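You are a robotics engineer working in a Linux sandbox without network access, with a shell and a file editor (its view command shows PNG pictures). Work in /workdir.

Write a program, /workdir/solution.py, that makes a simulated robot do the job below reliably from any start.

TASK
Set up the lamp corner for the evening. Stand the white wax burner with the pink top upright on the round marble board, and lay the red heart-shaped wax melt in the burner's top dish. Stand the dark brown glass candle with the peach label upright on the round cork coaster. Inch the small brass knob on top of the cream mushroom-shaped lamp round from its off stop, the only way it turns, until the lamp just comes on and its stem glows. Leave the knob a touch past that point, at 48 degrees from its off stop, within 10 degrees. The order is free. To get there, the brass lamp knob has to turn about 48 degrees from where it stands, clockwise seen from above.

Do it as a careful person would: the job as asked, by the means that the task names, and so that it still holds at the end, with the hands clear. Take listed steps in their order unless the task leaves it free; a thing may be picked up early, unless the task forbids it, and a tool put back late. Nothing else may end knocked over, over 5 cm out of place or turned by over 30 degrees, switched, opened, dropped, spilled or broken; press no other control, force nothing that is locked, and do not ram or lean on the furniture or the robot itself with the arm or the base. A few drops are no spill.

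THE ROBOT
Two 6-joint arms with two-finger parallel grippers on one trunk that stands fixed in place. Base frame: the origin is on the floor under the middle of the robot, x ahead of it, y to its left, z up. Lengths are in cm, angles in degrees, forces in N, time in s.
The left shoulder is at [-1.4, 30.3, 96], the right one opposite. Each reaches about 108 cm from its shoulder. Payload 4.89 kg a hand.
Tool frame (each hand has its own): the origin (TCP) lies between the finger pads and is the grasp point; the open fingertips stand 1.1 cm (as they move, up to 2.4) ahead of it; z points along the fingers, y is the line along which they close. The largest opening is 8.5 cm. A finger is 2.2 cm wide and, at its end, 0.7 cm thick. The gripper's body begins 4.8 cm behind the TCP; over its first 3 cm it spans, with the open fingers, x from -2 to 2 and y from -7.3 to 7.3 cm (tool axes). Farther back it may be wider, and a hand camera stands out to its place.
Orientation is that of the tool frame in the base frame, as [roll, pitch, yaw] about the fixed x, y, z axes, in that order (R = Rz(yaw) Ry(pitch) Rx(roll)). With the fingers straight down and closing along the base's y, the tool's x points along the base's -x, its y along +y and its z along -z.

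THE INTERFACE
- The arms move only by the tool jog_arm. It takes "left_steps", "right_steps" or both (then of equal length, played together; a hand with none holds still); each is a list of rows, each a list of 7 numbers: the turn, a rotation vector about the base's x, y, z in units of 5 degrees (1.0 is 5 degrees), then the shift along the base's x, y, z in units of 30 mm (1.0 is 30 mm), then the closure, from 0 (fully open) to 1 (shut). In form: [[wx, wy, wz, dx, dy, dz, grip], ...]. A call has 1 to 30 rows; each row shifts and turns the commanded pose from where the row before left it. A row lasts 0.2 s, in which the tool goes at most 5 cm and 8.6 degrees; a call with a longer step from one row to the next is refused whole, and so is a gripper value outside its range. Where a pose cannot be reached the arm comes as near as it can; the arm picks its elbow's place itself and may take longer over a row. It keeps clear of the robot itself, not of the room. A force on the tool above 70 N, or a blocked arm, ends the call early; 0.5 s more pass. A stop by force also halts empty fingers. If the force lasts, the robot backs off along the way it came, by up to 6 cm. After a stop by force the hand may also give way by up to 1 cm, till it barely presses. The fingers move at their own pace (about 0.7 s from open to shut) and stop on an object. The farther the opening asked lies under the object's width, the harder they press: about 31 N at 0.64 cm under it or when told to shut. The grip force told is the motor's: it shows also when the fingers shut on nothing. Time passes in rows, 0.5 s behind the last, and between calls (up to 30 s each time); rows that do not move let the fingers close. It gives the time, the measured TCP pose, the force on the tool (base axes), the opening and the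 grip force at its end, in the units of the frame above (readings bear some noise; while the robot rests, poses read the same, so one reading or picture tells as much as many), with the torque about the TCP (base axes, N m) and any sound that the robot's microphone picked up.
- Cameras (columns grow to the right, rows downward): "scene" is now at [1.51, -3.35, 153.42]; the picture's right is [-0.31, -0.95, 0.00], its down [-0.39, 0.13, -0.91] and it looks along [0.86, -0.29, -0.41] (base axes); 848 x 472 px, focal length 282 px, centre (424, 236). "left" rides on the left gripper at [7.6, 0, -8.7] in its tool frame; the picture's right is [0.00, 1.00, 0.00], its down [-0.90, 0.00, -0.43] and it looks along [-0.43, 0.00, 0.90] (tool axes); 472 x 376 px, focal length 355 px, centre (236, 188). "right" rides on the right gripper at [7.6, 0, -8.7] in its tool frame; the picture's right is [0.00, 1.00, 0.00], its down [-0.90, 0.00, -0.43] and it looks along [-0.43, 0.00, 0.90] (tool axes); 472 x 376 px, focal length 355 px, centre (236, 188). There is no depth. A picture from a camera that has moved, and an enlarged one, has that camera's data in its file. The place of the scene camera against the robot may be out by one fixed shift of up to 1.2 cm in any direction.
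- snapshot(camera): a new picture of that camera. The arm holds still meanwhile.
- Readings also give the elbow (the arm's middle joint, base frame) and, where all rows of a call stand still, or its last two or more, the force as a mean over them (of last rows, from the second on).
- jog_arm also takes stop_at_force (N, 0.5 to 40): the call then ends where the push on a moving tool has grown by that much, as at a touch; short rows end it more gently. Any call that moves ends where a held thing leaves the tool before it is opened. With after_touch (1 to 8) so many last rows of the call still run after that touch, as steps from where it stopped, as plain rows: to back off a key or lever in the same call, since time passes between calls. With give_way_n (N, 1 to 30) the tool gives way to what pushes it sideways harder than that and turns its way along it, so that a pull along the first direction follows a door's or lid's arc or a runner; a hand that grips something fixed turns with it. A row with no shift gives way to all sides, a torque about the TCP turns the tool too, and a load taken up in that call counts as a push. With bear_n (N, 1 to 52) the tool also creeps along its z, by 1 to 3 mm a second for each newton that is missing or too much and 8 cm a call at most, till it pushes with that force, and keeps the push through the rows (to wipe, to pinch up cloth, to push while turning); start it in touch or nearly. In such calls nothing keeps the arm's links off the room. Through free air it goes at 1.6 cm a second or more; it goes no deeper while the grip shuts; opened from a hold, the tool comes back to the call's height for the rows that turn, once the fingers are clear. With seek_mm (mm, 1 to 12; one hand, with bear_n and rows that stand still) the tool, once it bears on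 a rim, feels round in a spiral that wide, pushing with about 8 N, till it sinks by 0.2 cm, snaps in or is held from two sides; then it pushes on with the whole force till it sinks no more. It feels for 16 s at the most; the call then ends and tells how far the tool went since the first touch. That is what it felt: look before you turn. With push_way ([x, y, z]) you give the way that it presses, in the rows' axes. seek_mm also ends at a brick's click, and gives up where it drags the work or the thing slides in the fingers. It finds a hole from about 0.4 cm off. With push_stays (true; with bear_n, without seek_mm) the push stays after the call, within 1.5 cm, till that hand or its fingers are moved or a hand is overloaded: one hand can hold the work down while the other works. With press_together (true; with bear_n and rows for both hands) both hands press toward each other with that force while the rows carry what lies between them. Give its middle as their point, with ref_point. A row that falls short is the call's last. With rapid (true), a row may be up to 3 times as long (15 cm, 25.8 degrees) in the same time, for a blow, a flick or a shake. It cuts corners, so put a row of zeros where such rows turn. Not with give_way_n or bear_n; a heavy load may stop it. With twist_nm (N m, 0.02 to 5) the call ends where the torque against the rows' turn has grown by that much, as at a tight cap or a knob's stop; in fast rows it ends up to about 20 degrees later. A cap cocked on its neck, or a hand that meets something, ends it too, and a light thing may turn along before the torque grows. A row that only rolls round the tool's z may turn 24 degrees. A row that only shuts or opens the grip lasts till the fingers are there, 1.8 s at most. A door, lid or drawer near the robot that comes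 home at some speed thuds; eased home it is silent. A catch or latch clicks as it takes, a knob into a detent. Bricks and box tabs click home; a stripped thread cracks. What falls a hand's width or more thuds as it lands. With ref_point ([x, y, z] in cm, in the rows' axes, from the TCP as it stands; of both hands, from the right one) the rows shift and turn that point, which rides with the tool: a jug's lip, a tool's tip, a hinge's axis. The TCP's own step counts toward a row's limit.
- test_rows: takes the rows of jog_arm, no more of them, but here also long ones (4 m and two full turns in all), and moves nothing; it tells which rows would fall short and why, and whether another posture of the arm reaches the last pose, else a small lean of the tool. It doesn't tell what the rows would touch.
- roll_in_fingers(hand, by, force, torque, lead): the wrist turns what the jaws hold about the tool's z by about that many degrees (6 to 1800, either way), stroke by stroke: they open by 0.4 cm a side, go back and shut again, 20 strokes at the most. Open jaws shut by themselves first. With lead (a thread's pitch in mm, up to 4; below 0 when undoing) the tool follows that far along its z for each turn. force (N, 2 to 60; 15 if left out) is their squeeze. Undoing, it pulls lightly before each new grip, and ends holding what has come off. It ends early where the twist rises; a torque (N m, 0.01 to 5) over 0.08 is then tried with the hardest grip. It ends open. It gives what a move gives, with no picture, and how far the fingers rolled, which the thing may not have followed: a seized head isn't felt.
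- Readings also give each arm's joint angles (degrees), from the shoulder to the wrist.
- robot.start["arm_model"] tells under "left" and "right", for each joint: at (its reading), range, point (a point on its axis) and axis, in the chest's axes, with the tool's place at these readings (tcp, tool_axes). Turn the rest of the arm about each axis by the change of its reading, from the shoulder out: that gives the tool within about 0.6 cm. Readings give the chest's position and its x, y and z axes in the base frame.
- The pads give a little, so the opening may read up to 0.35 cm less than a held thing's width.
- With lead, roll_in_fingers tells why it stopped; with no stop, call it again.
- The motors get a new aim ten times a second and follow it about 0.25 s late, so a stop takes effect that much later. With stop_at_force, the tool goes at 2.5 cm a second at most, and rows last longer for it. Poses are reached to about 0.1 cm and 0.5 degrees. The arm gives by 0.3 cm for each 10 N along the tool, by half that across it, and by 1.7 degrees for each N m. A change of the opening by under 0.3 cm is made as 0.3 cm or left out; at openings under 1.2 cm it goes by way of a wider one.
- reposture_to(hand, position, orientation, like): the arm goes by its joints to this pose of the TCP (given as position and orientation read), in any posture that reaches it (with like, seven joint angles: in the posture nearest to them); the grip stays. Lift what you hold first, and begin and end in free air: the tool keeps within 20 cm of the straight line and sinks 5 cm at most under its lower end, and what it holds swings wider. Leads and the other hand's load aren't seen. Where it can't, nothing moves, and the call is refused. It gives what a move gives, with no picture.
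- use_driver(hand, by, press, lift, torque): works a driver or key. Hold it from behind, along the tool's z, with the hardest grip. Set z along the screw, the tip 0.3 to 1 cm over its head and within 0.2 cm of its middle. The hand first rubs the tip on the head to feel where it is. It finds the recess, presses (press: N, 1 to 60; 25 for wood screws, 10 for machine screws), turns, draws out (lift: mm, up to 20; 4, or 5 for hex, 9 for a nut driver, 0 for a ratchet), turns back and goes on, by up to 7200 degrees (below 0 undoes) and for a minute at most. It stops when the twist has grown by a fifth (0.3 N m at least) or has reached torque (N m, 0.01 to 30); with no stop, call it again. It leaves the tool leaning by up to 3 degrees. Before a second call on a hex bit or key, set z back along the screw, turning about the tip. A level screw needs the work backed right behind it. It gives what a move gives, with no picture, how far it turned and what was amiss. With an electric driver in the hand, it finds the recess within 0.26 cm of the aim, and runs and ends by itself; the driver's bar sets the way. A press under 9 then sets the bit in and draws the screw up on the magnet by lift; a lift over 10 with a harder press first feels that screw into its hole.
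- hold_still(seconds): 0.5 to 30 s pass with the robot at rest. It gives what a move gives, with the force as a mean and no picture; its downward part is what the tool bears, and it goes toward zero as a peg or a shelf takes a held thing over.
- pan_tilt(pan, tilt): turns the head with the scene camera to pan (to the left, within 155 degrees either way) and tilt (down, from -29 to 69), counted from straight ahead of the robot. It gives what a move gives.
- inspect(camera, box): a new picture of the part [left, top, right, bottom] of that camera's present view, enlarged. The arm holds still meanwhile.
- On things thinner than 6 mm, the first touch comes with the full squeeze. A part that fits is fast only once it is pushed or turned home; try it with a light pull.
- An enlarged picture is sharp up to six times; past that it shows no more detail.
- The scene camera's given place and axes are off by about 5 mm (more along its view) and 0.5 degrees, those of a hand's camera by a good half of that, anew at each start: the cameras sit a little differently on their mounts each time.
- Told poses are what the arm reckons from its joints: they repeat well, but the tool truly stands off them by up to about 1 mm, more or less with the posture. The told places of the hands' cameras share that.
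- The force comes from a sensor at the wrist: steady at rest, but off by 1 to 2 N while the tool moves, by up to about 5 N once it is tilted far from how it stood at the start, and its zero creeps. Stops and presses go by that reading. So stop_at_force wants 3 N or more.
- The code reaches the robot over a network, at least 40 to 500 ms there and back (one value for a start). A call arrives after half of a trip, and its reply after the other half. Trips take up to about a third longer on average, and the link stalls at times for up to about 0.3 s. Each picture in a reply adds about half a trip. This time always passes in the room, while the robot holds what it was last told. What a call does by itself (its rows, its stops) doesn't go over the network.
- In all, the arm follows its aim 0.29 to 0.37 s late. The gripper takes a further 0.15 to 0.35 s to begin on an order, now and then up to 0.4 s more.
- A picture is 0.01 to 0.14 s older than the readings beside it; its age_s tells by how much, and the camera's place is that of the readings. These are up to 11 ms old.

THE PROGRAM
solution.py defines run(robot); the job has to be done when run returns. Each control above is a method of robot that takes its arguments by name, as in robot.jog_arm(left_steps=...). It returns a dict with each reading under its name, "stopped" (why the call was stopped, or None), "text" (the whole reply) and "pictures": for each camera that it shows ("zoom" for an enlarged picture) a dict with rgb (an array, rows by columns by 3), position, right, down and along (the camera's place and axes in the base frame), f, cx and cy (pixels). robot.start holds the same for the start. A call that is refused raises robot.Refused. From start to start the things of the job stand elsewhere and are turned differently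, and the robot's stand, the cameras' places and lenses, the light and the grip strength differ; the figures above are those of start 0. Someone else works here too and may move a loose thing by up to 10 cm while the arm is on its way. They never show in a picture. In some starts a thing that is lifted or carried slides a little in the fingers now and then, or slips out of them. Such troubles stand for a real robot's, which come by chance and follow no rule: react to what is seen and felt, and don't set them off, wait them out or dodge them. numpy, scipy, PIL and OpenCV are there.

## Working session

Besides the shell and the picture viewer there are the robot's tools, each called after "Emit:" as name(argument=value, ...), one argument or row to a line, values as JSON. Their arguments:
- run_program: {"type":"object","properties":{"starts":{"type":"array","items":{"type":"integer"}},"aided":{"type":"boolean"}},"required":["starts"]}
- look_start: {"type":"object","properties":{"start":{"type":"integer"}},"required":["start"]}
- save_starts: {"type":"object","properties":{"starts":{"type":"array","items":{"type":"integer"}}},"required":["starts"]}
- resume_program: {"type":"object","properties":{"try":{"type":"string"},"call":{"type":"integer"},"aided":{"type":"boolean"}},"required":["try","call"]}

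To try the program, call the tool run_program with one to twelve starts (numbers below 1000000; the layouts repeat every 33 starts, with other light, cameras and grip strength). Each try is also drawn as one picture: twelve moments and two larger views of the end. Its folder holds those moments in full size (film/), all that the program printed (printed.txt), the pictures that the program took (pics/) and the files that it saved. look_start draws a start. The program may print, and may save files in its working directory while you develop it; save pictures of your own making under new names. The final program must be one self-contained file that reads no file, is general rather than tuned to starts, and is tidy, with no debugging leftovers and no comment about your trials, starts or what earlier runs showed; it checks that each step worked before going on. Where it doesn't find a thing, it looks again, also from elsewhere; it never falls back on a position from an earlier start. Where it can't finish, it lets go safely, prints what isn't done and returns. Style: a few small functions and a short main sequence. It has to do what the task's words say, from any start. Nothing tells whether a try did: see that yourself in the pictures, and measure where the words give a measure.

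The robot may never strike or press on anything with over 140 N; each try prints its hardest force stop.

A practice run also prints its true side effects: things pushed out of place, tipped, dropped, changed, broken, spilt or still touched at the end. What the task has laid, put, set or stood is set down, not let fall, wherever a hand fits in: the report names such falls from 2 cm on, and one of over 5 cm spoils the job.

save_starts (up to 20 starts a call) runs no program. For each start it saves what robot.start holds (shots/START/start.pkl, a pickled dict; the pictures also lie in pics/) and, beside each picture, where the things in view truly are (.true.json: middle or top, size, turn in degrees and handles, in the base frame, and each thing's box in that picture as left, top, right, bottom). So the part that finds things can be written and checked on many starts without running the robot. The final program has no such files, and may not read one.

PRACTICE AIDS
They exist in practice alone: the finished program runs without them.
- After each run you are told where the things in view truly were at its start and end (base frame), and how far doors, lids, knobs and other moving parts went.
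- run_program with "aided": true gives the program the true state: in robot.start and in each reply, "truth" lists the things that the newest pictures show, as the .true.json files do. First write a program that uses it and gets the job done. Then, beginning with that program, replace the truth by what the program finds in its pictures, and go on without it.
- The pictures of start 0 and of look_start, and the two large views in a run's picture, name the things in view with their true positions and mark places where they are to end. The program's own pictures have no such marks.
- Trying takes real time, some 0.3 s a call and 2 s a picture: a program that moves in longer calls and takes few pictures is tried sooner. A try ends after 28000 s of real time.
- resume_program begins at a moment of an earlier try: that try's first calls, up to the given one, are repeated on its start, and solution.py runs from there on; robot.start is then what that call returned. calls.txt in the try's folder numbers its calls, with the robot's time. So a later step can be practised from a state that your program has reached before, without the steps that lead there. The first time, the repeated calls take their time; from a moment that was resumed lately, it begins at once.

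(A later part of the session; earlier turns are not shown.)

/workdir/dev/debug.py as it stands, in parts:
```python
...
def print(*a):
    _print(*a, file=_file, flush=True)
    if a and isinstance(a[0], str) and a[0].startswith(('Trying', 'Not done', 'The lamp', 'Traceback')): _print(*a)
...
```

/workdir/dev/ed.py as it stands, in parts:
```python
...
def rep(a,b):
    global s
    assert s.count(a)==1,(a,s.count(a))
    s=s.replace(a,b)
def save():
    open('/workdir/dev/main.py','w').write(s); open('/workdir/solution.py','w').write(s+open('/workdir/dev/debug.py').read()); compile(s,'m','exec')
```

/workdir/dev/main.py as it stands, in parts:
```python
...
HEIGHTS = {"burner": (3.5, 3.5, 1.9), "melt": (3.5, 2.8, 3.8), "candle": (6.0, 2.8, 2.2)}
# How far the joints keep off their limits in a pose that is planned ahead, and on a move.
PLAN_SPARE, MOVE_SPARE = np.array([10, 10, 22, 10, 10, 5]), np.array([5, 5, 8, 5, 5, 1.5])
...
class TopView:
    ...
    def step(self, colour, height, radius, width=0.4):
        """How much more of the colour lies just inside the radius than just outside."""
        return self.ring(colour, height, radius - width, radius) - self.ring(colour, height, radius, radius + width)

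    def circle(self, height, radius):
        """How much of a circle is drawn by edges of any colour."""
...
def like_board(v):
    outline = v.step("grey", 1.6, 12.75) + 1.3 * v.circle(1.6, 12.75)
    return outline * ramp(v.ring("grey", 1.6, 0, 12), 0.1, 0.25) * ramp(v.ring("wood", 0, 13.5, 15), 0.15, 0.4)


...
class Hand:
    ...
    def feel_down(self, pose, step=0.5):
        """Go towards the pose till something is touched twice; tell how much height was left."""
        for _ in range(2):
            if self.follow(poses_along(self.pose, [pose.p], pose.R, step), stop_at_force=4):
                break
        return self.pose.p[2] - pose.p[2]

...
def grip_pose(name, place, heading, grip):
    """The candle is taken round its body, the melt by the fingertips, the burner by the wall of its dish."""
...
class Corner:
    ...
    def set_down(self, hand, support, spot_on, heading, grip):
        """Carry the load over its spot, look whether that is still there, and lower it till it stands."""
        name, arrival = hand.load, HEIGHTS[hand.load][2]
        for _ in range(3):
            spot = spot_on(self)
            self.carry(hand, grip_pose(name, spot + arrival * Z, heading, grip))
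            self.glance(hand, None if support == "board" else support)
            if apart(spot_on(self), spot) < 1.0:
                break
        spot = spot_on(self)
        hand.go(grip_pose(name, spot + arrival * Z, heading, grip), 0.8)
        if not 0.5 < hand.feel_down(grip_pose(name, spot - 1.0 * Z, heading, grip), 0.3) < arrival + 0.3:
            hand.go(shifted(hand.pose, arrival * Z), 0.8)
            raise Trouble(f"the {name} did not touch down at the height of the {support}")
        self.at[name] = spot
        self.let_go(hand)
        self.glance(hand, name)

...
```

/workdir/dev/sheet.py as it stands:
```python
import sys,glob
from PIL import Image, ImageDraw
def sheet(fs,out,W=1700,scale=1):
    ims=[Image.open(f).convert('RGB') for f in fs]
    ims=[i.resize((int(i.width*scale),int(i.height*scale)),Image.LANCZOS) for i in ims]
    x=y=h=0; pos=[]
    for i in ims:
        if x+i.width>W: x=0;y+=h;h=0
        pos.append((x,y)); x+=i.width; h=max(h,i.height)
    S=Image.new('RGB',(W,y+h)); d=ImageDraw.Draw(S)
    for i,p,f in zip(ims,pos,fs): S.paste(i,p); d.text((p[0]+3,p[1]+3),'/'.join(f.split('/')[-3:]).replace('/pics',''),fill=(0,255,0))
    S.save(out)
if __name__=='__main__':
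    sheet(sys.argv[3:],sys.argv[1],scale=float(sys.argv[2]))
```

```bash
cd /workdir && cat dev/debug.py dev/ed.py && ls runs | tail -30
```

```text
# ======== debug wrapper
import traceback, pickle, time as _time
_run = run
_print = print
_file = open('log.txt', 'w')
def print(*a):
    _print(*a, file=_file, flush=True)
    if a and isinstance(a[0], str) and a[0].startswith(('Trying', 'Not done', 'The lamp', 'Traceback')): _print(*a)
_LOG = []
class _Spy:
    def __init__(s, robot): s._r = robot; s.start = robot.start; s.Refused = robot.Refused; s.n = 0; s.truth = {}; s.t = 0
    def __getattr__(s, k):
        f = getattr(s._r, k)
        def g(**kw):
            r = f(**kw); s.n += 1; s.t = r.get('time', s.t)
            if r.get('stopped') and 'as much as was asked' not in r['stopped']: print(f'  [{s.n}] STOPPED', r['stopped'][:150])
            for line in r['text'].split('\n'):
                if 'sound' in line or 'heard' in line: print(f'  [{s.n}] SOUND', line[:150])
            if r.get('pictures'):
                s.last = r.get('truth', [])
                for t in s.last: s.truth[t['name']] = t
            return r
        return g
_N = {'board': 'marble board', 'pot': 'striped pot', 'coaster': 'cork coaster', 'burner': 'wax burner', 'candle': 'jar candle', 'melt': 'wax melt', 'lamp': 'brass lamp knob'}
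def _f(v): return np.array2string(np.asarray(v, float), precision=2, suppress_small=True)
def _wrap(cls, name, after=None, before=None):
    f = getattr(cls, name)
    def g(self, *a, **k):
        if before: before(self, *a)
        r = f(self, *a, **k)
        if after: after(self, r, *a)
        return r
    setattr(cls, name, g)
def _state(c, names):
    out = []
    for n in names:
        if n not in c.at: out.append(f'{n} ?'); continue
        t = {x['name']: x for x in c.robot.last}.get(_N.get(n))
        s = f'{n} {_f(c.at[n])}'
        if t: s += f" err{_f(c.at[n][:2] - t.get('centre', t.get('top'))[:2])}" + (f" tilt{t['tilt']}" if t.get('tilt') else '') + (f" now{t['now']}" if 'now' in t else '')
        out.append(s)
    return '; '.join(out)
def _held(c, h):
    t = {x['name']: x for x in c.robot.last}.get(_N.get(h.load))
    if not t: return ''
    return f" HELD centre-foot {_f(np.array(t['centre']) - (h.pose.p + h.pose.R @ h.foot))} tilt {t.get('tilt')}"
_wrap(Corner, 'survey', lambda c, r: print(f'[{c.robot.n} {c.robot.t}s] survey', ' '.join(f'{n}{_f(np.round(c.at[n],1))}' for n in c.at)))
_wrap(Corner, 'glance', lambda c, r, h, w: print(f'  [{c.robot.n}] glance', h.side, _state(c, [w] if w else []), 'F', h.read('force'), _held(c, h)))
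_wrap(Corner, 'plan', lambda c, r, n, *a: print(f'  [{c.robot.n}] PLAN', n, r[0].side, r[1], round(r[2]), round(r[3])))
_wrap(Hand, 'feel_down', lambda h, r, *a: print(f'  [{h.robot.n}] feel_down left {r:.2f} F', h.read('force')))
_wrap(Hand, 'set_jaw', lambda h, r, w: w == 0 and print(f'  [{h.robot.n}] shut', h.read('opening'), h.read('grasp_force'), 'F', h.read('force')))
_ka = knob_angle
def knob_angle(c, h):
    r = _ka(c, h); print('  knob', round(r, 1)); return r
def run(robot):
    t = _time.process_time()
    try: _run(_Spy(robot))
    except Exception: traceback.print_exc(); print(traceback.format_exc()); raise
    print('cpu', round(_time.process_time() - t))
s=open('/workdir/dev/main.py').read()
def cut(a,b,new):
    global s
    i=s.index(a); j=s.index(b,i) if b else len(s)
    s=s[:i]+new+s[j:]
def rep(a,b):
    global s
    assert s.count(a)==1,(a,s.count(a))
    s=s.replace(a,b)
def save():
    open('/workdir/dev/main.py','w').write(s); open('/workdir/solution.py','w').write(s+open('/workdir/dev/debug.py').read()); compile(s,'m','exec')
008_start14
008_start15
008_start16
008_start17
008_start18
008_start7
008_start8
008_start9
009_start1024
009_start123456
009_start300007
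009_start33
009_start5051
009_start52
009_start70006
009_start900017
010_start127592
010_start145370
010_start275925
010_start486140
010_start510759
010_start535836
010_start615588
010_start68321
010_start822970
010_start826000
010_start867612
010_start916450
011_start127592
011_start510759
```

```bash
cd /workdir && sed -n 312,482p dev/main.py
```

```text
        for axis, pivot, angle in zip(self.axes, self.pivots, joints - self.zero):
            pivots.append(R @ pivot + t)
            axes.append(R @ axis)
            R = R @ turn(axis, angle)
            t = pivots[-1] - R @ pivot
        return Pose(R @ self.tool.p + t, R @ self.tool.R), np.array(pivots), np.array(axes)

    def solve(self, pose, joints, spare):
        """Joint angles near the given ones that reach the pose and keep off their limits by spare, or None."""
        for _ in range(25):
            now, pivots, axes = self.forward(joints)
            error = np.r_[pose.p - now.p, 25 * cv2.Rodrigues(pose.R @ now.R.T)[0].ravel()]
            if np.linalg.norm(error) < 0.05:
                within = (joints > self.limits[:, 0] + spare) & (joints < self.limits[:, 1] - spare)
                return joints if within.all() and 18 < joints[4] < 162 else None
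            jacobian = np.c_[np.cross(axes, now.p - pivots), 25 * axes].T
            change = np.degrees(np.linalg.solve(jacobian.T @ jacobian + 0.5 * np.eye(6), jacobian.T @ error))
            joints = joints + change * min(1, 25 / abs(change).max())
        return None

    def balls(self, pose, joints, jaw):
        """Balls (middles, radii) that cover the fingers, the gripper, the wrist and the forearm."""
        pair = [(0, jaw / 2 + 0.5, 0.8, 1.2), (0, jaw / 2 + 0.6, -1.3, 1.3), (0, jaw / 2 + 1.4, -3.6, 1.7),
                (0, jaw / 4 + 3.2, -6, 2.1), (0, 4.6, -8.6, 2.2)]
        tool = np.array([*pair, *(np.array(pair) * [1, -1, 1, 1]), (0, 0, -7.6, 3), (0, 0, -11.5, 4.2), (0, 0, -16, 4.2),
                         (0, 0, -20, 4.4), (0, 0, -24.2, 6), (8.2, 0, -10.6, 2.3), (-4.4, 0, -11.5, 2.6)])
        pivots = self.forward(joints)[1]
        return (np.vstack([pose.p + tool[:, :3] @ pose.R.T, pivots[4], np.linspace(pivots[3], pivots[2], 6)]),
                np.r_[tool[:, 3], 6.8, 5.8, np.full(5, 5.0)])

    def jog(self, rows, **options):
        """Play rows of (turn in degrees, shift in cm); tell whether they ran to the end."""
        steps = [[*map(float, np.r_[swing / 5, shift / 3]), 1 - self.jaw / FULL_OPENING] for swing, shift in rows]
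        self.reply = self.robot.jog_arm(**{f"{self.side}_steps": steps}, **options)
        if self.load and not self.holds(self.load):
            lost, self.load = self.load, None
            raise Trouble(f"the {lost} slipped out of the fingers")
        return not self.reply["stopped"]

    def follow(self, poses, **options):
        for first in range(0, len(poses), 30):
            part = [self.pose, *poses[first:first + 30]]
            if not self.jog([(rotation_between(a.R, b.R), b.p - a.p) for a, b in zip(part, part[1:])], **options):
                return False
        return True

    def follow_in_legs(self, poses):
        """Rest after each short leg, and feel whether the load has slid down onto something."""
        upward = np.inf
        for leg in [[self.pose], *(poses[first:first + 2] for first in range(0, len(poses), 2))]:
            if not self.follow(leg + leg[-1:] * 2):
                return False
            before, upward = upward, self.read("mean force")[2]
            if upward > before + 2:
                self.lifted_at = None
                raise Trouble(f"the {self.load} has slid down in the fingers")
        return True

    def go(self, pose, step=2.0):
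        if not self.follow(poses_along(self.pose, [pose.p], pose.R, step)):
            raise Trouble(f"the {self.side} arm was stopped: {self.reply['stopped']}")

    def feel_down(self, pose, step=0.5):
        """Go towards the pose till something is touched twice; tell how much height was left."""
        for _ in range(2):
            if self.follow(poses_along(self.pose, [pose.p], pose.R, step), stop_at_force=4):
                break
        return self.pose.p[2] - pose.p[2]

    def set_jaw(self, opening):
        if opening != self.jaw:
            self.jaw = float(np.clip(opening, 0, FULL_OPENING))
            self.jog([(0 * Z, 0 * Z)])

    def holds(self, name):
        return JAWS[name][1] < self.read("opening") < JAWS[name][2]

    def picture(self):
        picture = dict(self.robot.snapshot(camera=self.side)["pictures"][self.side])
        if self.camera_shift is None and self.jaw == FULL_OPENING:
            self.camera_shift = mount_error(picture, self.pose)
        if self.camera_shift is not None:
            picture["position"] = picture["position"] + self.pose.R @ self.camera_shift
        return picture


def grip_pose(name, place, heading, grip):
    """The candle is taken round its body, the melt by the fingertips, the burner by the wall of its dish."""
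    R, lean = attitude(heading, grip.tilt), np.sin(np.radians(grip.tilt))
    if name == "candle":
        return Pose(place + 4.5 * Z, R)
    floor = place + (TOPS["burner"][1] + 0.1) * Z + 4.0 * grip.side * R[:, 1] if name == "burner" else place
    tip = floor + (0.2 + 1.1 * lean) * Z + 1.15 * lean * turn(Z, heading)[:, 0]
    return Pose(tip - 2.38 * R[:, 2], R)


def hover_pose(pose):
    """Above and behind a grip, with the thing in the camera's view."""
    return shifted(pose, -8 * pose.R[:, 2] + (3 + 5 * np.hypot(*pose.R[:2, 2])) * Z)


# ---------------------------------------------------------------- the corner

class Corner:
    """What is known of the things' places, and the moves among them."""

    def __init__(self, robot):
        self.robot, self.at = robot, {}
        self.hands = [Hand(robot, "right"), Hand(robot, "left")]
        self.head_shift, self.overview = 0 * Z, None
        self.knob, self.off_bearing = 0.0, None
        robot.pan_tilt(pan=-10, tilt=32)

    def top_of(self, name):
        return self.at[name] + TOPS[name][1] * Z

    def locate(self, name, pictures, radius=None):
        """Look for the thing on the tops that it may stand on, then on the counter."""
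        middle = self.at[name] if radius and name in self.at else WORK_MIDDLE
        radius = radius if radius and name in self.at else 57
        tops = [(self.top_of(top), TOPS[top][0]) for top in STANDS_ON.get(name, ())
                if top in self.at and apart(self.at[top], middle) < radius + TOPS[top][0]]
        taken = [(self.at[other], SHAPES[other][0][0]) for other in ("pot", "mug", "burner")
                 if other in self.at and other not in (name, *STANDS_ON.get(name, ())) and name != "board"]
        return find(name, pictures, tops + [(np.r_[middle[:2], COUNTER], radius)], taken)

    def scene_pictures(self):
        whole = self.robot.snapshot(camera="scene")["pictures"]["scene"]
        corners = [np.clip(project(whole, view), 0, whole["rgb"].shape[1::-1]) for view in SCENE_VIEWS]
        boxes = [[int(v) for v in (*c.min(0), *c.max(0))] for c in corners]
        zooms = [self.robot.inspect(camera="scene", box=box)["pictures"]["zoom"] for box in boxes]
        return [dict(zoom, position=zoom["position"] + self.head_shift) for zoom in zooms]

    def survey(self):
        """Park the arms and look over the counter from the head; closer sightings stand unless a thing has moved."""
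        self.park(self.hands)
        self.overview = self.scene_pictures()
        for name in LIKENESS:
            place, error = self.locate(name, self.overview), SCENE_ERROR * (2 if name == "lamp" else 1)
            if place is not None and (name not in self.at or apart(place, self.at[name]) > error):
                self.at[name] = place

    def glance(self, hand, wanted):
        """Update the wanted thing and those near the hand's camera; if the wanted one is not there, it is forgotten."""
        picture = hand.picture()
        for name in LIKENESS:
            near = name not in self.at or apart(self.at[name], hand.pose.p) < 32 and name not in ("board", "lamp")
            if name != hand.load and (name == wanted or near):
                place = self.locate(name, [picture], 13)
                if place is not None:
                    self.at[name] = place
                elif name == wanted:
                    self.at.pop(name, None)
                    raise Trouble(f"the {name} is not where it was seen")
        return picture

    def look_from_above(self, point, distance, wanted=None):
        """Bring a hand camera over the point."""
        hands = sorted(self.hands, key=lambda hand: apart(hand.pivots[0], point) + 12 * (hand.side == "left"))
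        for aside, tilt, hand in product((0, 30, -30), (0, 12, 24, 36, 50), hands):
            R = attitude(hand.bearing(point) + aside, tilt)
            pose = Pose(point - R @ [-3 + tilt / 6, 0, distance], R)
            if self.clearance(hand, [pose], planning=True) > 2:
                self.take_turn(hand)
                self.travel(hand, pose)
                return self.glance(hand, wanted)
        raise Trouble("no hand can be brought over the place to look")

    def look_at(self, name):
        """Measure a thing's place from close by, searching the counter for it if need be."""
        for x, y in product((68, 90), (-12, 10, -34)):
```

```bash
cd /workdir/dev && python3 - <<'E'
from ed import *
rep('outline = v.step("grey", 1.6, 12.75) + 1.3 * v.circle(1.6, 12.75)','outline = 0.8 * v.step("grey", 1.6, 12.75) + v.circle(1.6, 12.75)')
save()
for s in (127592,510759,867612,1024,615588): print(s, s%33)
import random
random.seed(5)
for lay in (0,4,6,14,18,9,15,19):
    k=random.randrange(1000,30000); print(lay, k*33+lay)
E
```

```text
127592 14
510759 18
867612 9
1024 1
615588 6
0 706563
4 309214
6 835104
14 420698
18 892866
9 779601
15 942957
19 833071
```

Emit:
run_program(
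  starts=[127592,510759,867612,706563,309214,835104,942957,833071],
)

```text
start 127592: the program ran to its end; ended at 395 s after 219 calls; force stops 0; side effects: none; picture: runs/012_start127592/film.png
truly, at the start (base frame, cm): wax burner middle [82.1, -12.5, 96.3], turned 49.0 degrees; marble board top [73.2, -37.5, 92.6], turned 180.0 degrees; wax melt middle [70.2, -4.5, 91.6], turned -178.0 degrees; wax burner dish top [82.1, -12.5, 99.4], turned 49.0 degrees; jar candle middle [62.0, 5.3, 94.6], turned -146.0 degrees; cork coaster middle [79.1, 14.8, 91.3], turned 128.0 degrees; brass lamp knob middle [99.3, -37.2, 122.2], turned to 0.0 degrees (shut 0.0, open 90.0)
truly, at the end (base frame, cm): wax burner middle [69.4, -33.0, 97.9], turned 44.0 degrees; marble board top [73.2, -37.5, 92.6], turned 180.0 degrees; wax melt middle [69.5, -32.7, 101.6], turned 159.0 degrees; wax burner dish top [69.4, -33.0, 101.0], turned 44.0 degrees; jar candle middle [79.2, 14.9, 95.2], turned -121.0 degrees; cork coaster middle [79.1, 14.8, 91.3], turned 128.0 degrees; brass lamp knob middle [99.3, -37.2, 122.2], turned to 47.4 degrees (shut 0.0, open 90.0)
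truly, parts that move: brass lamp knob turns from 0 (shut) to 90 (open) degrees: 0 at the start, 0 to 47.4 on the way, 47.4 at the end; speaker play button slides from 0 (shut) to 3 (open) mm: -0 at the start, -0 to -0 on the way, -0 at the end; volume down button slides from 0 (shut) to 3 (open) mm: -0 at the start, -0 to -0 on the way, -0 at the end; pod lid turns from 0 (shut) to 95 (open) degrees: -0 at the start, -0 to -0 on the way, -0 at the end; top baking drawer slides from 0 (shut) to 390 (open) mm: 0 at the start, 0 to 0 on the way, 0 at the end; volume up button slides from 0 (shut) to 3 (open) mm: -0 at the start, -0 to -0 on the way, -0 at the end
Trying again: the burner did not touch down at the height of the board
The lamp corner is set up.

start 510759: the program ran to its end; ended at 381 s after 214 calls; force stops 0; side effects: none; picture: runs/012_start510759/film.png
truly, at the start (base frame, cm): wax burner middle [61.2, -1.9, 96.3], turned -106.0 degrees; marble board top [73.2, -42.5, 92.6], turned 180.0 degrees; wax melt middle [61.8, -23.6, 91.6], turned -177.0 degrees; wax burner dish top [61.2, -1.9, 99.4], turned -106.0 degrees; jar candle middle [71.8, 11.6, 94.6], turned -102.0 degrees; cork coaster middle [93.0, -19.3, 91.3], turned 86.0 degrees; brass lamp knob middle [99.3, -42.2, 122.2], turned to 0.0 degrees (shut 0.0, open 90.0)
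truly, at the end (base frame, cm): wax burner middle [69.3, -38.0, 97.9], turned -140.0 degrees; marble board top [73.2, -42.5, 92.6], turned 180.0 degrees; wax melt middle [69.5, -37.8, 101.6], turned 168.0 degrees; wax burner dish top [69.3, -38.0, 101.0], turned -140.0 degrees; jar candle middle [93.1, -19.5, 95.2], turned -156.0 degrees; cork coaster middle [93.0, -19.3, 91.3], turned 86.0 degrees; brass lamp knob middle [99.3, -42.2, 122.2], turned to 49.1 degrees (shut 0.0, open 90.0)
truly, parts that move: brass lamp knob turns from 0 (shut) to 90 (open) degrees: 0 at the start, 0 to 49.6 on the way, 49.1 at the end; speaker play button slides from 0 (shut) to 3 (open) mm: -0 at the start, -0 to -0 on the way, -0 at the end; volume up button slides from 0 (shut) to 3 (open) mm: -0 at the start, -0 to -0 on the way, -0 at the end; pod lid turns from 0 (shut) to 95 (open) degrees: -0 at the start, -0 to -0 on the way, -0 at the end; top baking drawer slides from 0 (shut) to 390 (open) mm: 0 at the start, 0 to 0 on the way, 0 at the end; volume down button slides from 0 (shut) to 3 (open) mm: -0 at the start, -0 to -0 on the way, -0 at the end; left socket switch turns from -10 (shut) to 10 (open) degrees: 10 at the start, 10 to 10 on the way, 10 at the end
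Trying again: the candle has been moved
The lamp corner is set up.

start 867612: the program ran to its end; ended at 335 s after 194 calls; force stops 0; side effects: none; picture: runs/012_start867612/film.png
truly, at the start (base frame, cm): wax burner middle [74.7, -11.8, 96.3], turned -157.0 degrees; marble board top [78.2, -42.5, 92.6], turned 180.0 degrees; wax melt middle [74.2, -2.1, 91.6], turned -22.0 degrees; wax burner dish top [74.7, -11.8, 99.4], turned -157.0 degrees; jar candle middle [65.1, 3.8, 94.6], turned 17.0 degrees; cork coaster middle [97.2, 4.2, 91.3], turned -39.0 degrees; brass lamp knob middle [104.3, -42.2, 122.2], turned to 0.0 degrees (shut 0.0, open 90.0)
truly, at the end (base frame, cm): wax burner middle [74.5, -38.3, 97.9], turned -177.0 degrees; marble board top [78.2, -42.5, 92.6], turned 180.0 degrees; wax melt middle [74.0, -38.5, 101.6], turned -34.0 degrees; wax burner dish top [74.5, -38.3, 101.0], turned -177.0 degrees; jar candle middle [97.1, 4.2, 95.2], turned 27.0 degrees; cork coaster middle [97.2, 4.2, 91.3], turned -39.0 degrees; brass lamp knob middle [104.3, -42.2, 122.2], turned to 47.8 degrees (shut 0.0, open 90.0)
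truly, parts that move: brass lamp knob turns from 0 (shut) to 90 (open) degrees: 0 at the start, 0 to 47.8 on the way, 47.8 at the end; speaker play button slides from 0 (shut) to 3 (open) mm: -0 at the start, -0 to -0 on the way, -0 at the end; volume down button slides from 0 (shut) to 3 (open) mm: -0 at the start, -0 to -0 on the way, -0 at the end; volume up button slides from 0 (shut) to 3 (open) mm: -0 at the start, -0 to -0 on the way, -0 at the end; pod lid turns from 0 (shut) to 95 (open) degrees: -0 at the start, -0 to -0 on the way, -0 at the end
The lamp corner is set up.

start 706563: the program ran to its end; ended at 391 s after 196 calls; force stops 0; side effects: none; picture: runs/012_start706563/film.png
truly, at the start (base frame, cm): wax burner middle [73.8, -19.4, 96.3], turned 86.0 degrees; marble board top [73.2, -42.5, 92.6], turned -180.0 degrees; wax melt middle [59.0, -22.4, 91.6], turned -69.0 degrees; wax burner dish top [73.8, -19.4, 99.4], turned 86.0 degrees; jar candle middle [64.3, -14.8, 94.6], turned 93.0 degrees; cork coaster middle [96.3, 8.8, 91.3], turned -1.0 degrees; brass lamp knob middle [99.3, -42.2, 122.2], turned to 0.0 degrees (shut 0.0, open 90.0)
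truly, at the end (base frame, cm): wax burner middle [69.2, -38.2, 97.9], turned 73.0 degrees; marble board top [73.2, -42.5, 92.6], turned -180.0 degrees; wax melt middle [69.0, -38.2, 101.6], turned -86.0 degrees; wax burner dish top [69.2, -38.2, 101.0], turned 73.0 degrees; jar candle middle [96.3, 8.8, 95.2], turned 132.0 degrees; cork coaster middle [96.3, 8.8, 91.3], turned -1.0 degrees; brass lamp knob middle [99.3, -42.2, 122.2], turned to 47.7 degrees (shut 0.0, open 90.0)
truly, parts that move: brass lamp knob turns from 0 (shut) to 90 (open) degrees: 0 at the start, 0 to 48.3 on the way, 47.7 at the end; speaker play button slides from 0 (shut) to 3 (open) mm: -0 at the start, -0 to -0 on the way, -0 at the end; volume down button slides from 0 (shut) to 3 (open) mm: -0 at the start, -0 to -0 on the way, -0 at the end; volume up button slides from 0 (shut) to 3 (open) mm: -0 at the start, -0 to -0 on the way, -0 at the end; pod lid turns from 0 (shut) to 95 (open) degrees: -0 at the start, -0 to -0 on the way, -0 at the end
The lamp corner is set up.

start 309214: the program ran to its end; ended at 363 s after 192 calls; force stops 0; side effects: none; picture: runs/012_start309214/film.png
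truly, at the start (base frame, cm): wax burner middle [97.0, 0.4, 96.3], turned 167.0 degrees; marble board top [78.2, -37.5, 92.6], turned 180.0 degrees; wax melt middle [87.9, -17.9, 91.6], turned 75.0 degrees; wax burner dish top [97.0, 0.4, 99.4], turned 167.0 degrees; jar candle middle [71.8, 14.3, 94.6], turned -21.0 degrees; cork coaster middle [80.7, -5.9, 91.3], turned 141.0 degrees
truly, at the end (base frame, cm): wax burner middle [74.5, -33.1, 97.9], turned 137.0 degrees; marble board top [78.2, -37.5, 92.6], turned 180.0 degrees; wax melt middle [74.7, -33.1, 101.6], turned 80.0 degrees; wax burner dish top [74.5, -33.1, 101.0], turned 137.0 degrees; jar candle middle [80.9, -5.8, 95.2], turned -36.0 degrees; cork coaster middle [80.7, -5.9, 91.3], turned 142.0 degrees; brass lamp knob middle [104.3, -37.2, 122.2], turned to 46.0 degrees (shut 0.0, open 90.0)
truly, parts that move: brass lamp knob turns from 0 (shut) to 90 (open) degrees: 0 at the start, 0 to 46.8 on the way, 46 at the end; speaker play button slides from 0 (shut) to 3 (open) mm: -0 at the start, -0 to -0 on the way, -0 at the end; volume down button slides from 0 (shut) to 3 (open) mm: -0 at the start, -0 to -0 on the way, -0 at the end; pod lid turns from 0 (shut) to 95 (open) degrees: -0 at the start, -0 to -0 on the way, -0 at the end; long coffee button slides from 0 (shut) to 3 (open) mm: -0 at the start, -0 to -0 on the way, -0 at the end; volume up button slides from 0 (shut) to 3 (open) mm: -0 at the start, -0 to -0 on the way, -0 at the end; top baking drawer slides from 0 (shut) to 390 (open) mm: 0 at the start, 0 to 0 on the way, 0 at the end
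The lamp corner is set up.

start 835104: the program ran to its end; ended at 407 s after 191 calls; force stops 0; side effects: none; picture: runs/012_start835104/film.png
truly, at the start (base frame, cm): wax burner middle [87.7, -17.0, 96.3], turned 59.0 degrees; marble board top [73.2, -42.5, 92.6], turned 180.0 degrees; wax melt middle [66.9, -22.7, 91.6], turned -172.0 degrees; wax burner dish top [87.7, -17.0, 99.4], turned 59.0 degrees; jar candle middle [62.6, 7.0, 94.6], turned 102.0 degrees; cork coaster middle [87.4, 4.9, 91.3], turned 27.0 degrees; brass lamp knob middle [99.3, -42.2, 122.2], turned to 0.0 degrees (shut 0.0, open 90.0)
truly, at the end (base frame, cm): wax burner middle [70.3, -38.1, 97.9], turned 41.0 degrees; marble board top [73.2, -42.5, 92.6], turned 180.0 degrees; wax melt middle [70.3, -37.8, 101.6], turned 140.0 degrees; wax burner dish top [70.3, -38.1, 101.0], turned 41.0 degrees; jar candle middle [87.4, 4.8, 95.2], turned 109.0 degrees; cork coaster middle [87.4, 4.9, 91.3], turned 27.0 degrees; brass lamp knob middle [99.3, -42.2, 122.2], turned to 46.4 degrees (shut 0.0, open 90.0)
truly, parts that move: brass lamp knob turns from 0 (shut) to 90 (open) degrees: 0 at the start, 0 to 46.4 on the way, 46.4 at the end; speaker play button slides from 0 (shut) to 3 (open) mm: -0 at the start, -0 to -0 on the way, -0 at the end; volume up button slides from 0 (shut) to 3 (open) mm: -0 at the start, -0 to -0 on the way, -0 at the end; pod lid turns from 0 (shut) to 95 (open) degrees: -0 at the start, -0 to -0 on the way, -0 at the end; left socket switch turns from -10 (shut) to 10 (open) degrees: 10 at the start, 10 to 10 on the way, 10 at the end
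The lamp corner is set up.

start 942957: the program ran to its end; ended at 364 s after 206 calls; force stops 0; side effects: none; picture: runs/012_start942957/film.png
truly, at the start (base frame, cm): wax burner middle [89.1, -21.7, 96.3], turned 146.0 degrees; marble board top [73.2, -47.5, 92.6], turned -180.0 degrees; wax melt middle [63.5, -14.9, 91.6], turned 113.0 degrees; wax burner dish top [89.1, -21.7, 99.4], turned 146.0 degrees; jar candle middle [79.9, 1.8, 94.6], turned 143.0 degrees; cork coaster middle [96.9, -3.7, 91.3], turned 18.0 degrees; brass lamp knob middle [99.3, -47.2, 122.2], turned to 0.0 degrees (shut 0.0, open 90.0)
truly, at the end (base frame, cm): wax burner middle [69.4, -43.3, 97.9], turned 122.0 degrees; marble board top [73.2, -47.5, 92.6], turned -180.0 degrees; wax melt middle [69.6, -43.3, 101.6], turned 82.0 degrees; wax burner dish top [69.4, -43.3, 101.0], turned 122.0 degrees; jar candle middle [97.1, -3.6, 95.2], turned 130.0 degrees; cork coaster middle [96.9, -3.7, 91.3], turned 18.0 degrees; brass lamp knob middle [99.3, -47.2, 122.2], turned to 49.5 degrees (shut 0.0, open 90.0)
truly, parts that move: brass lamp knob turns from 0 (shut) to 90 (open) degrees: 0 at the start, 0 to 49.7 on the way, 49.5 at the end; speaker play button slides from 0 (shut) to 3 (open) mm: -0 at the start, -0 to -0 on the way, -0 at the end; volume up button slides from 0 (shut) to 3 (open) mm: -0 at the start, -0 to -0 on the way, -0 at the end; pod lid turns from 0 (shut) to 95 (open) degrees: -0 at the start, -0 to -0 on the way, -0 at the end; top baking drawer slides from 0 (shut) to 390 (open) mm: 0 at the start, 0 to 0 on the way, 0 at the end; left socket switch turns from -10 (shut) to 10 (open) degrees: 10 at the start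, 10 to 10 on the way, 10 at the end
Trying again: the burner slipped out of the fingers
The lamp corner is set up.

start 833071: the program ran to its end; ended at 440 s after 251 calls; force stops 0; side effects: none; picture: runs/012_start833071/film.png
truly, at the start (base frame, cm): wax burner middle [79.0, -8.1, 96.3], turned -17.0 degrees; marble board top [73.2, -42.5, 92.6], turned 180.0 degrees; wax melt middle [66.0, -21.8, 91.6], turned 53.0 degrees; wax burner dish top [79.0, -8.1, 99.4], turned -17.0 degrees; jar candle middle [73.0, 5.3, 94.6], turned 26.0 degrees; cork coaster middle [95.9, -4.5, 91.3], turned 10.0 degrees; brass lamp knob middle [99.3, -42.2, 122.2], turned to 0.0 degrees (shut 0.0, open 90.0)
truly, at the end (base frame, cm): wax burner middle [69.3, -38.0, 97.9], turned -51.0 degrees; marble board top [73.2, -42.5, 92.6], turned 180.0 degrees; wax melt middle [69.8, -38.2, 101.6], turned 44.0 degrees; wax burner dish top [69.3, -38.0, 101.0], turned -51.0 degrees; jar candle middle [95.7, -4.6, 95.2], turned 13.0 degrees; cork coaster middle [95.9, -4.5, 91.3], turned 10.0 degrees; brass lamp knob middle [99.3, -42.2, 122.2], turned to 49.6 degrees (shut 0.0, open 90.0)
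truly, parts that move: brass lamp knob turns from 0 (shut) to 90 (open) degrees: 0 at the start, 0 to 49.6 on the way, 49.6 at the end; speaker play button slides from 0 (shut) to 3 (open) mm: -0 at the start, -0 to -0 on the way, -0 at the end; volume up button slides from 0 (shut) to 3 (open) mm: -0 at the start, -0 to -0 on the way, -0 at the end; pod lid turns from 0 (shut) to 95 (open) degrees: -0 at the start, -0 to -0 on the way, -0 at the end; top baking drawer slides from 0 (shut) to 390 (open) mm: 0 at the start, 0 to 0 on the way, 0 at the end; left socket switch turns from -10 (shut) to 10 (open) degrees: 10 at the start, 10 to 10 on the way, 10 at the end
Trying again: the burner slipped out of the fingers
Trying again: the candle has slid down in the fingers
Trying again: the candle is not where it was seen
The lamp corner is set up.
```

```bash
cd /workdir/runs && for s in 127592 942957 833071; do echo "=== $s"; sed -n 1,200p 012_start$s/log.txt | cut -c1-230 | grep -n -B8 -A8 "Trying" | grep -v "^--" | head -70; done
```

```text
=== 127592
5-  [18] glance right burner [ 82.2 -12.4  91. ] F [-0.5 -0.2 -0.4] 
6-  [18] PLAN burner right Grip(tilt=5, side=1) 21 8
7-  [20] glance right burner [ 82.15 -12.45  91.  ] F [-1.  -0.1 -0.6] 
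8-  [22] glance right burner [ 82.15 -12.5   91.  ] F [ 0.2  0.3 -0.2] 
9-  [23] feel_down left -0.05 F [-0.4 -0.1  0.3]
10-  [24] shut 0.67 40.6 F [ 0.  -0.1  0.3]
11-  [27] glance right  F [-0.6  0.2 -3.3] 
12-  [30] feel_down left 2.59 F [-0.6  0.4 -2.4]
13:Trying again: the burner did not touch down at the height of the board
14-  [35] feel_down left 2.51 F [-0.2  0.3 -3. ]
15-[43 77.8s] survey board[ 73.2 -37.3  91. ] pot[ 77.  -44.8  92.6] mug[87.7 28.9 91. ] burner[ 82.2 -12.5  91. ] coaster[79.3 15.3 91. ] candle[62.  6. 91.] melt[70.5 -4.4 91. ] lamp[100.  -37.1  91. ]
16-  [45] glance right board [ 73.2 -37.4  91. ] F [-0.6  0.2 -0.3] 
17-  [47] glance right burner [ 82.25 -11.9   91.  ] F [-0.9  0.1 -0.5] 
18-  [47] PLAN burner right Grip(tilt=5, side=1) 22 8
19-  [49] glance right burner [ 82.2  -11.95  91.  ] F [-0.5 -0.1 -0.4] 
20-  [51] glance right burner [ 82.25 -12.05  91.  ] F [-0.6  0.1  0. ] 
21-  [52] feel_down left -0.02 F [-0.7  0.2 -0.1]
=== 942957
4-  [16] glance right board [ 73.05 -47.65  91.  ] F [-0.4  0.9  0.2] 
5-  [18] glance right burner [ 89.1 -21.8  91. ] F [0.2 0.6 0.4] 
6-  [18] PLAN burner right Grip(tilt=10, side=1) 14 -1
7-  [20] glance right burner [ 89.15 -21.85  91.  ] F [-0.5  0.2 -0.1] 
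8-  [22] glance right burner [ 89.2  -21.85  91.  ] F [-0.3  0.7  0.4] 
9-  [23] feel_down left -0.03 F [ 0.5  0.8 -0.1]
10-  [24] shut 0.81 20.2 F [0.3 0.8 0.2]
11-  [25] STOPPED stopped in row 6 (right hand): the held thing left the tool; the commanded pose is now the measured one
12:Trying again: the burner slipped out of the fingers
13-[33 58.9s] survey board[ 73.1 -47.6  91. ] pot[ 77.  -54.9  92.6] mug[87.9 18.3 91. ] burner[ 89.2 -21.8  91. ] coaster[96.9 -3.8 91. ] candle[80.1  2.  91. ] melt[ 63.2 -14.8  91. ] lamp[ 99.8 -47.7  91. ]
14-  [35] glance right board [ 73.05 -47.65  91.  ] F [-0.6  0.5  0.5] 
15-  [37] glance right burner [ 89.7  -22.15  91.  ] F [ 0.1  0.7 -0.1] 
16-  [37] PLAN burner right Grip(tilt=10, side=1) 28 -1
17-  [39] glance right burner [ 89.7 -22.2  91. ] F [-0.2  0.4  0.3] 
18-  [41] glance right burner [ 89.75 -22.15  91.  ] F [0.1 0.4 0.5] 
19-  [42] feel_down left -0.04 F [-0.2  0.4  0.4]
20-  [43] shut 0.87 20.1 F [-0.3  0.6  0.5]
=== 833071
4-  [16] glance right board [ 73.05 -42.4   91.  ] F [ 0.3 -0.3 -0.9] 
5-  [18] glance right burner [78.95 -7.95 91.  ] F [ 0.  -0.7  0. ] 
6-  [18] PLAN burner right Grip(tilt=5, side=1) 25 3
7-  [20] glance right burner [78.95 -8.   91.  ] F [ 0.  -0.5 -0.3] 
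8-  [22] glance right burner [79.1  -8.05 91.  ] F [-0.4 -0.4  0. ] 
9-  [23] feel_down left 0.02 F [0.1 0.3 0.5]
10-  [24] shut 0.71 35.9 F [-0.5 -0.8  0.8]
11-  [25] STOPPED stopped in row 6 (right hand): the held thing left the tool; the commanded pose is now the measured one
12:Trying again: the burner slipped out of the fingers
13-[33 57.2s] survey board[ 73.1 -42.4  91. ] pot[ 76.9 -49.8  92.6] mug[87.7 23.4 91. ] burner[79.1 -8.  91. ] coaster[95.9 -4.5 91. ] candle[73.2  5.6 91. ] melt[ 65.9 -21.5  91. ] lamp[ 99.1 -42.1  91. ]
14-  [35] glance right board [ 73.05 -42.45  91.  ] F [-0.3 -0.8 -0.6] 
15-  [37] glance right burner [77.  -6.3 91. ] F [ 0.3 -0.7 -0.3] 
16-  [37] PLAN burner right Grip(tilt=0, side=1) 42 3
17-  [39] glance right burner [77.   -6.35 91.  ] F [ 0.6 -0.2  0.1] 
18-  [41] glance right burner [77.15 -6.4  91.  ] F [ 0.5 -0.5  0.2] 
19-  [42] feel_down left 0.00 F [-0.1 -0.3  0.2]
20-  [43] shut 0.88 36.0 F [ 0.3 -1.5  0.8]
41-[101 173.0s] survey board[ 73.1 -42.4  91. ] pot[ 77.  -49.9  92.6] mug[87.1 20.8 91. ] burner[ 69.3 -37.9  92.6] coaster[96.  -4.4 91. ] candle[73.   5.6 91. ] melt[ 69.5 -37.9 101. ] lamp[ 99.1 -42.1  91. ]
42-  [103] glance right coaster [95.9 -4.3 91. ] F [-0.4 -0.1  1. ] 
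43-  [105] glance right candle [72.95  5.35 91.  ] F [-0.2  0.2 -0.4] 
44-  [105] PLAN candle right Grip(tilt=25, side=0) 35 23
45-  [107] glance right candle [73.1   5.45 91.  ] F [-0.3  0.3  1.3] 
46-  [109] glance right candle [73.2   5.55 91.  ] F [-0.8  0.   1.3] 
47-  [110] feel_down left 0.02 F [-0.3 -0.2  1.3]
48-  [111] shut 6.26 35.4 F [-0.8  0.3  4.1]
49:Trying again: the candle has slid down in the fingers
50-  [117] feel_down left 3.84 F [-0.1  0.  -0.9]
51-[125 215.3s] survey board[ 73.1 -42.4  91. ] pot[ 77.  -49.9  92.6] mug[87.6 23.4 91. ] burner[ 69.3 -37.9  92.6] coaster[96.  -4.6 91. ] candle[79.2  2.9 91. ] melt[ 69.5 -37.9 101. ] lamp[ 99.1 -42.1  91. ]
52-  [127] glance right coaster [95.9 -4.3 91. ] F [ 0.  -0.7  1.1] 
53-  [129] glance right candle [79.3   3.05 91.  ] F [ 0.2 -0.2  0.9] 
54-  [129] PLAN candle right Grip(tilt=25, side=0) 32 23
55-  [131] glance right candle [79.2  3.  91. ] F [-0.1 -0.3  1.2] 
56:Trying again: the candle is not where it was seen
57-[141 242.4s] survey board[ 73.1 -42.4  91. ] pot[ 77.  -49.9  92.6] mug[87.9 21.9 91. ] burner[ 69.3 -37.9  92.6] coaster[96.1 -4.5 91. ] melt[ 69.5 -37.9 101. ] lamp[ 99.1 -42.1  91. ] candle[73.1  9.  91. ]
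58-  [143] glance right coaster [95.9 -4.3 91. ] F [ 0.1 -0.4  1.2] 
59-  [146] glance left candle [73.1  8.8 91. ] F [-0.2  0.2  0.1] 
60-  [146] PLAN candle right Grip(tilt=25, side=0) 37 23
61-  [149] glance right candle [73.1   9.05 91.  ] F [-0.1 -0.1  0.9] 
62-  [151] glance right candle [73.15  9.15 91.  ] F [ 0.2 -0.3  1.4] 
63-  [152] feel_down left 0.10 F [0.2 0.  1.6]
64-  [153] shut 6.32 35.6 F [0.9 0.4 4.2]
```

```bash
cd /workdir/runs && ls 012_start127592 012_start127592/pics | head -70; sed -n 20,40p 012_start127592/calls.txt | cut -c1-200
```

```text
012_start127592:
calls.txt
film
film.png
log.txt
pics
printed.txt
solution.py

012_start127592/pics:
000_left.json
000_left.png
000_right.json
000_right.png
000_scene.json
000_scene.png
005_scene.json
005_scene.png
006_zoom.json
006_zoom.png
007_zoom.json
007_zoom.png
008_zoom.json
008_zoom.png
011_right.json
011_right.png
013_scene.json
013_scene.png
014_zoom.json
014_zoom.png
015_zoom.json
015_zoom.png
016_zoom.json
016_zoom.png
019_right.json
019_right.png
021_right.json
021_right.png
024_right.json
024_right.png
026_right.json
026_right.png
033_right.json
033_right.png
050_scene.json
050_scene.png
051_zoom.json
051_zoom.png
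052_zoom.json
052_zoom.png
053_zoom.json
053_zoom.png
056_right.json
056_right.png
058_right.json
058_right.png
061_right.json
061_right.png
063_right.json
063_right.png
070_right.json
070_right.png
078_right.json
078_right.png
081_scene.json
081_scene.png
082_zoom.json
082_zoom.png
083_zoom.json
083_zoom.png
20 39.9 s snapshot
21 42.1 s jog_arm
22 42.2 s snapshot
23 45.1 s jog_arm
24 46.7 s jog_arm
25 48.7 s jog_arm
26 53.4 s jog_arm
27 53.5 s snapshot
28 54.9 s jog_arm
29 56.1 s jog_arm
30 57.3 s jog_arm
31 59.0 s jog_arm
32 60.0 s jog_arm
33 64.6 s jog_arm
34 67.1 s jog_arm
35 68.4 s jog_arm
36 69.8 s jog_arm
37 71.6 s jog_arm
38 73.4 s jog_arm
39 77.8 s jog_arm
40 77.9 s snapshot
```

View /workdir/runs/012_start127592/film.png

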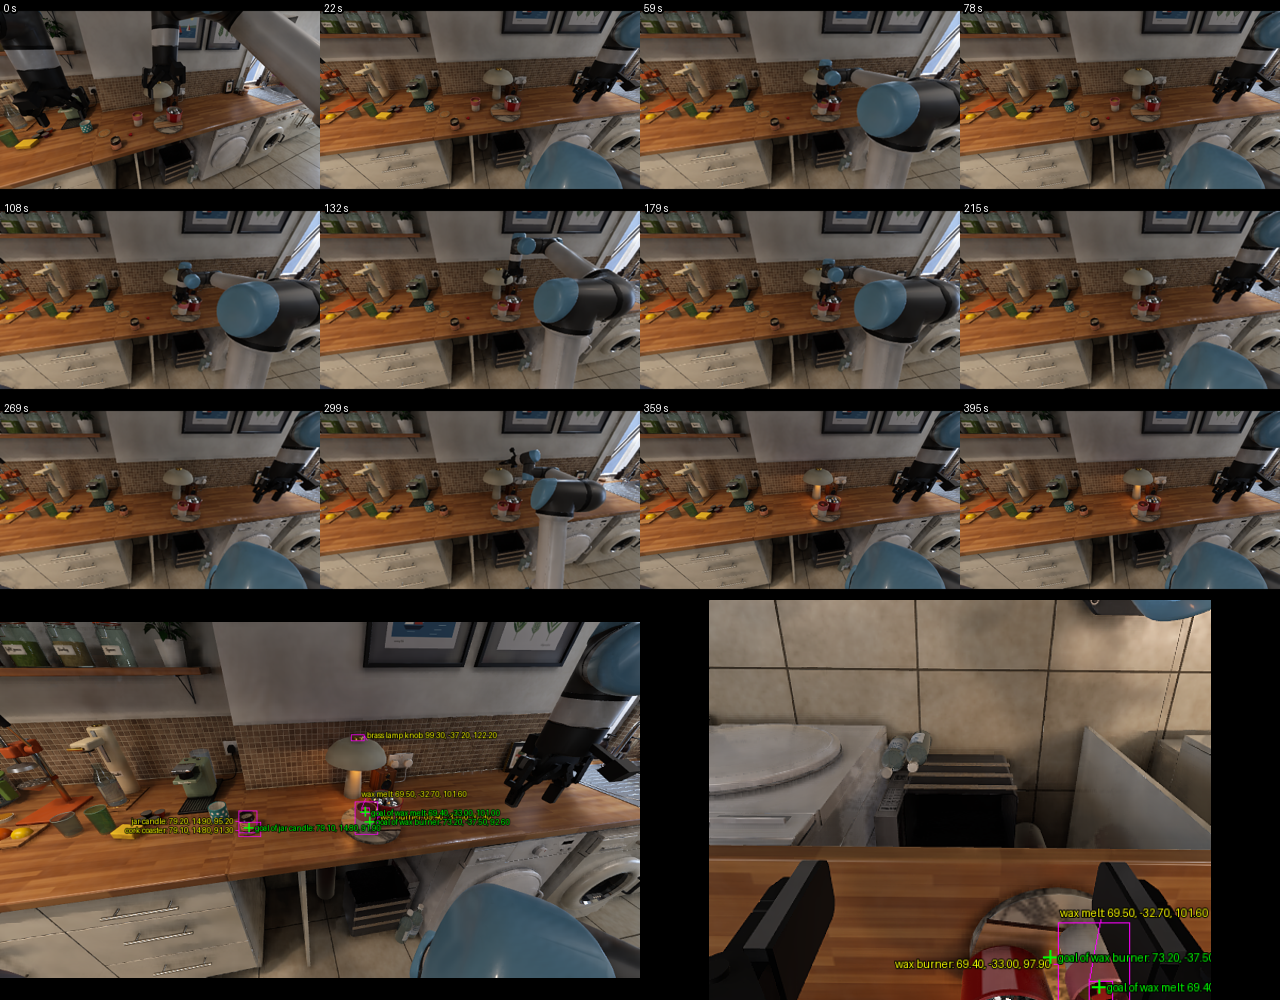

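```bash
cd /workdir && ls runs/012_start127592/pics | grep right.png | tr '\n' ' '; python3 dev/sheet.py my/z.png 1.0 runs/012_start127592/pics/026_right.png runs/012_start127592/pics/033_right.png runs/012_start127592/pics/070_right.png
```

```text
000_right.png 011_right.png 019_right.png 021_right.png 024_right.png 026_right.png 033_right.png 056_right.png 058_right.png 061_right.png 063_right.png 070_right.png 078_right.png 087_right.png 089_right.png 097_right.png 099_right.png 101_right.png 103_right.png 110_right.png 118_right.png 126_right.png 128_right.png 139_right.png 187_right.png 189_right.png 198_right.png 207_right.png 221_right.png 223_right.png 230_right.png 232_right.png 
```

View /workdir/my/z.png

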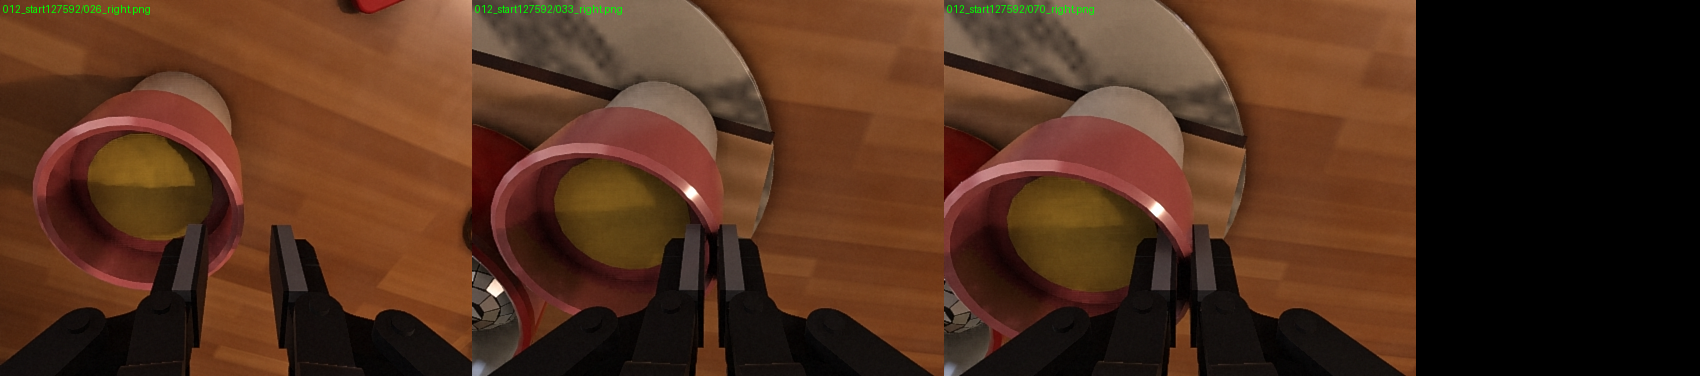

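```bash
cd /workdir/dev && python3 - <<'E'
from ed import *
rep('''# How far the joints keep''','''# How far a thing can slide down in the fingers and still be held.
SLIDE = {"burner": 2.0, "melt": 1.4, "candle": 2.3}
# How far the joints keep''')
rep('''        if not 0.5 < hand.feel_down(grip_pose(name, spot - 1.0 * Z, heading, grip), 0.3) < arrival + 0.3:
''','''        early = hand.feel_down(grip_pose(name, spot - Z, heading, grip), 0.3) - 1
        if not -0.5 < early < SLIDE[name]:
''')
save()
import random
random.seed(11)
print([random.randrange(1000,30000)*33+lay for lay in (1,2,3,5,7,8,10,11,12,13,16,17)])
print([random.randrange(1000,30000)*33+lay for lay in (0,2,4,6,9,14,15,18,19,3,5,7)])
E
```

```text
[522160, 969146, 638289, 959546, 877741, 536522, 521575, 582131, 957606, 668164, 238342, 232667]
[902286, 586544, 547441, 714093, 696903, 890486, 234315, 134790, 515908, 361056, 186323, 131050]
```

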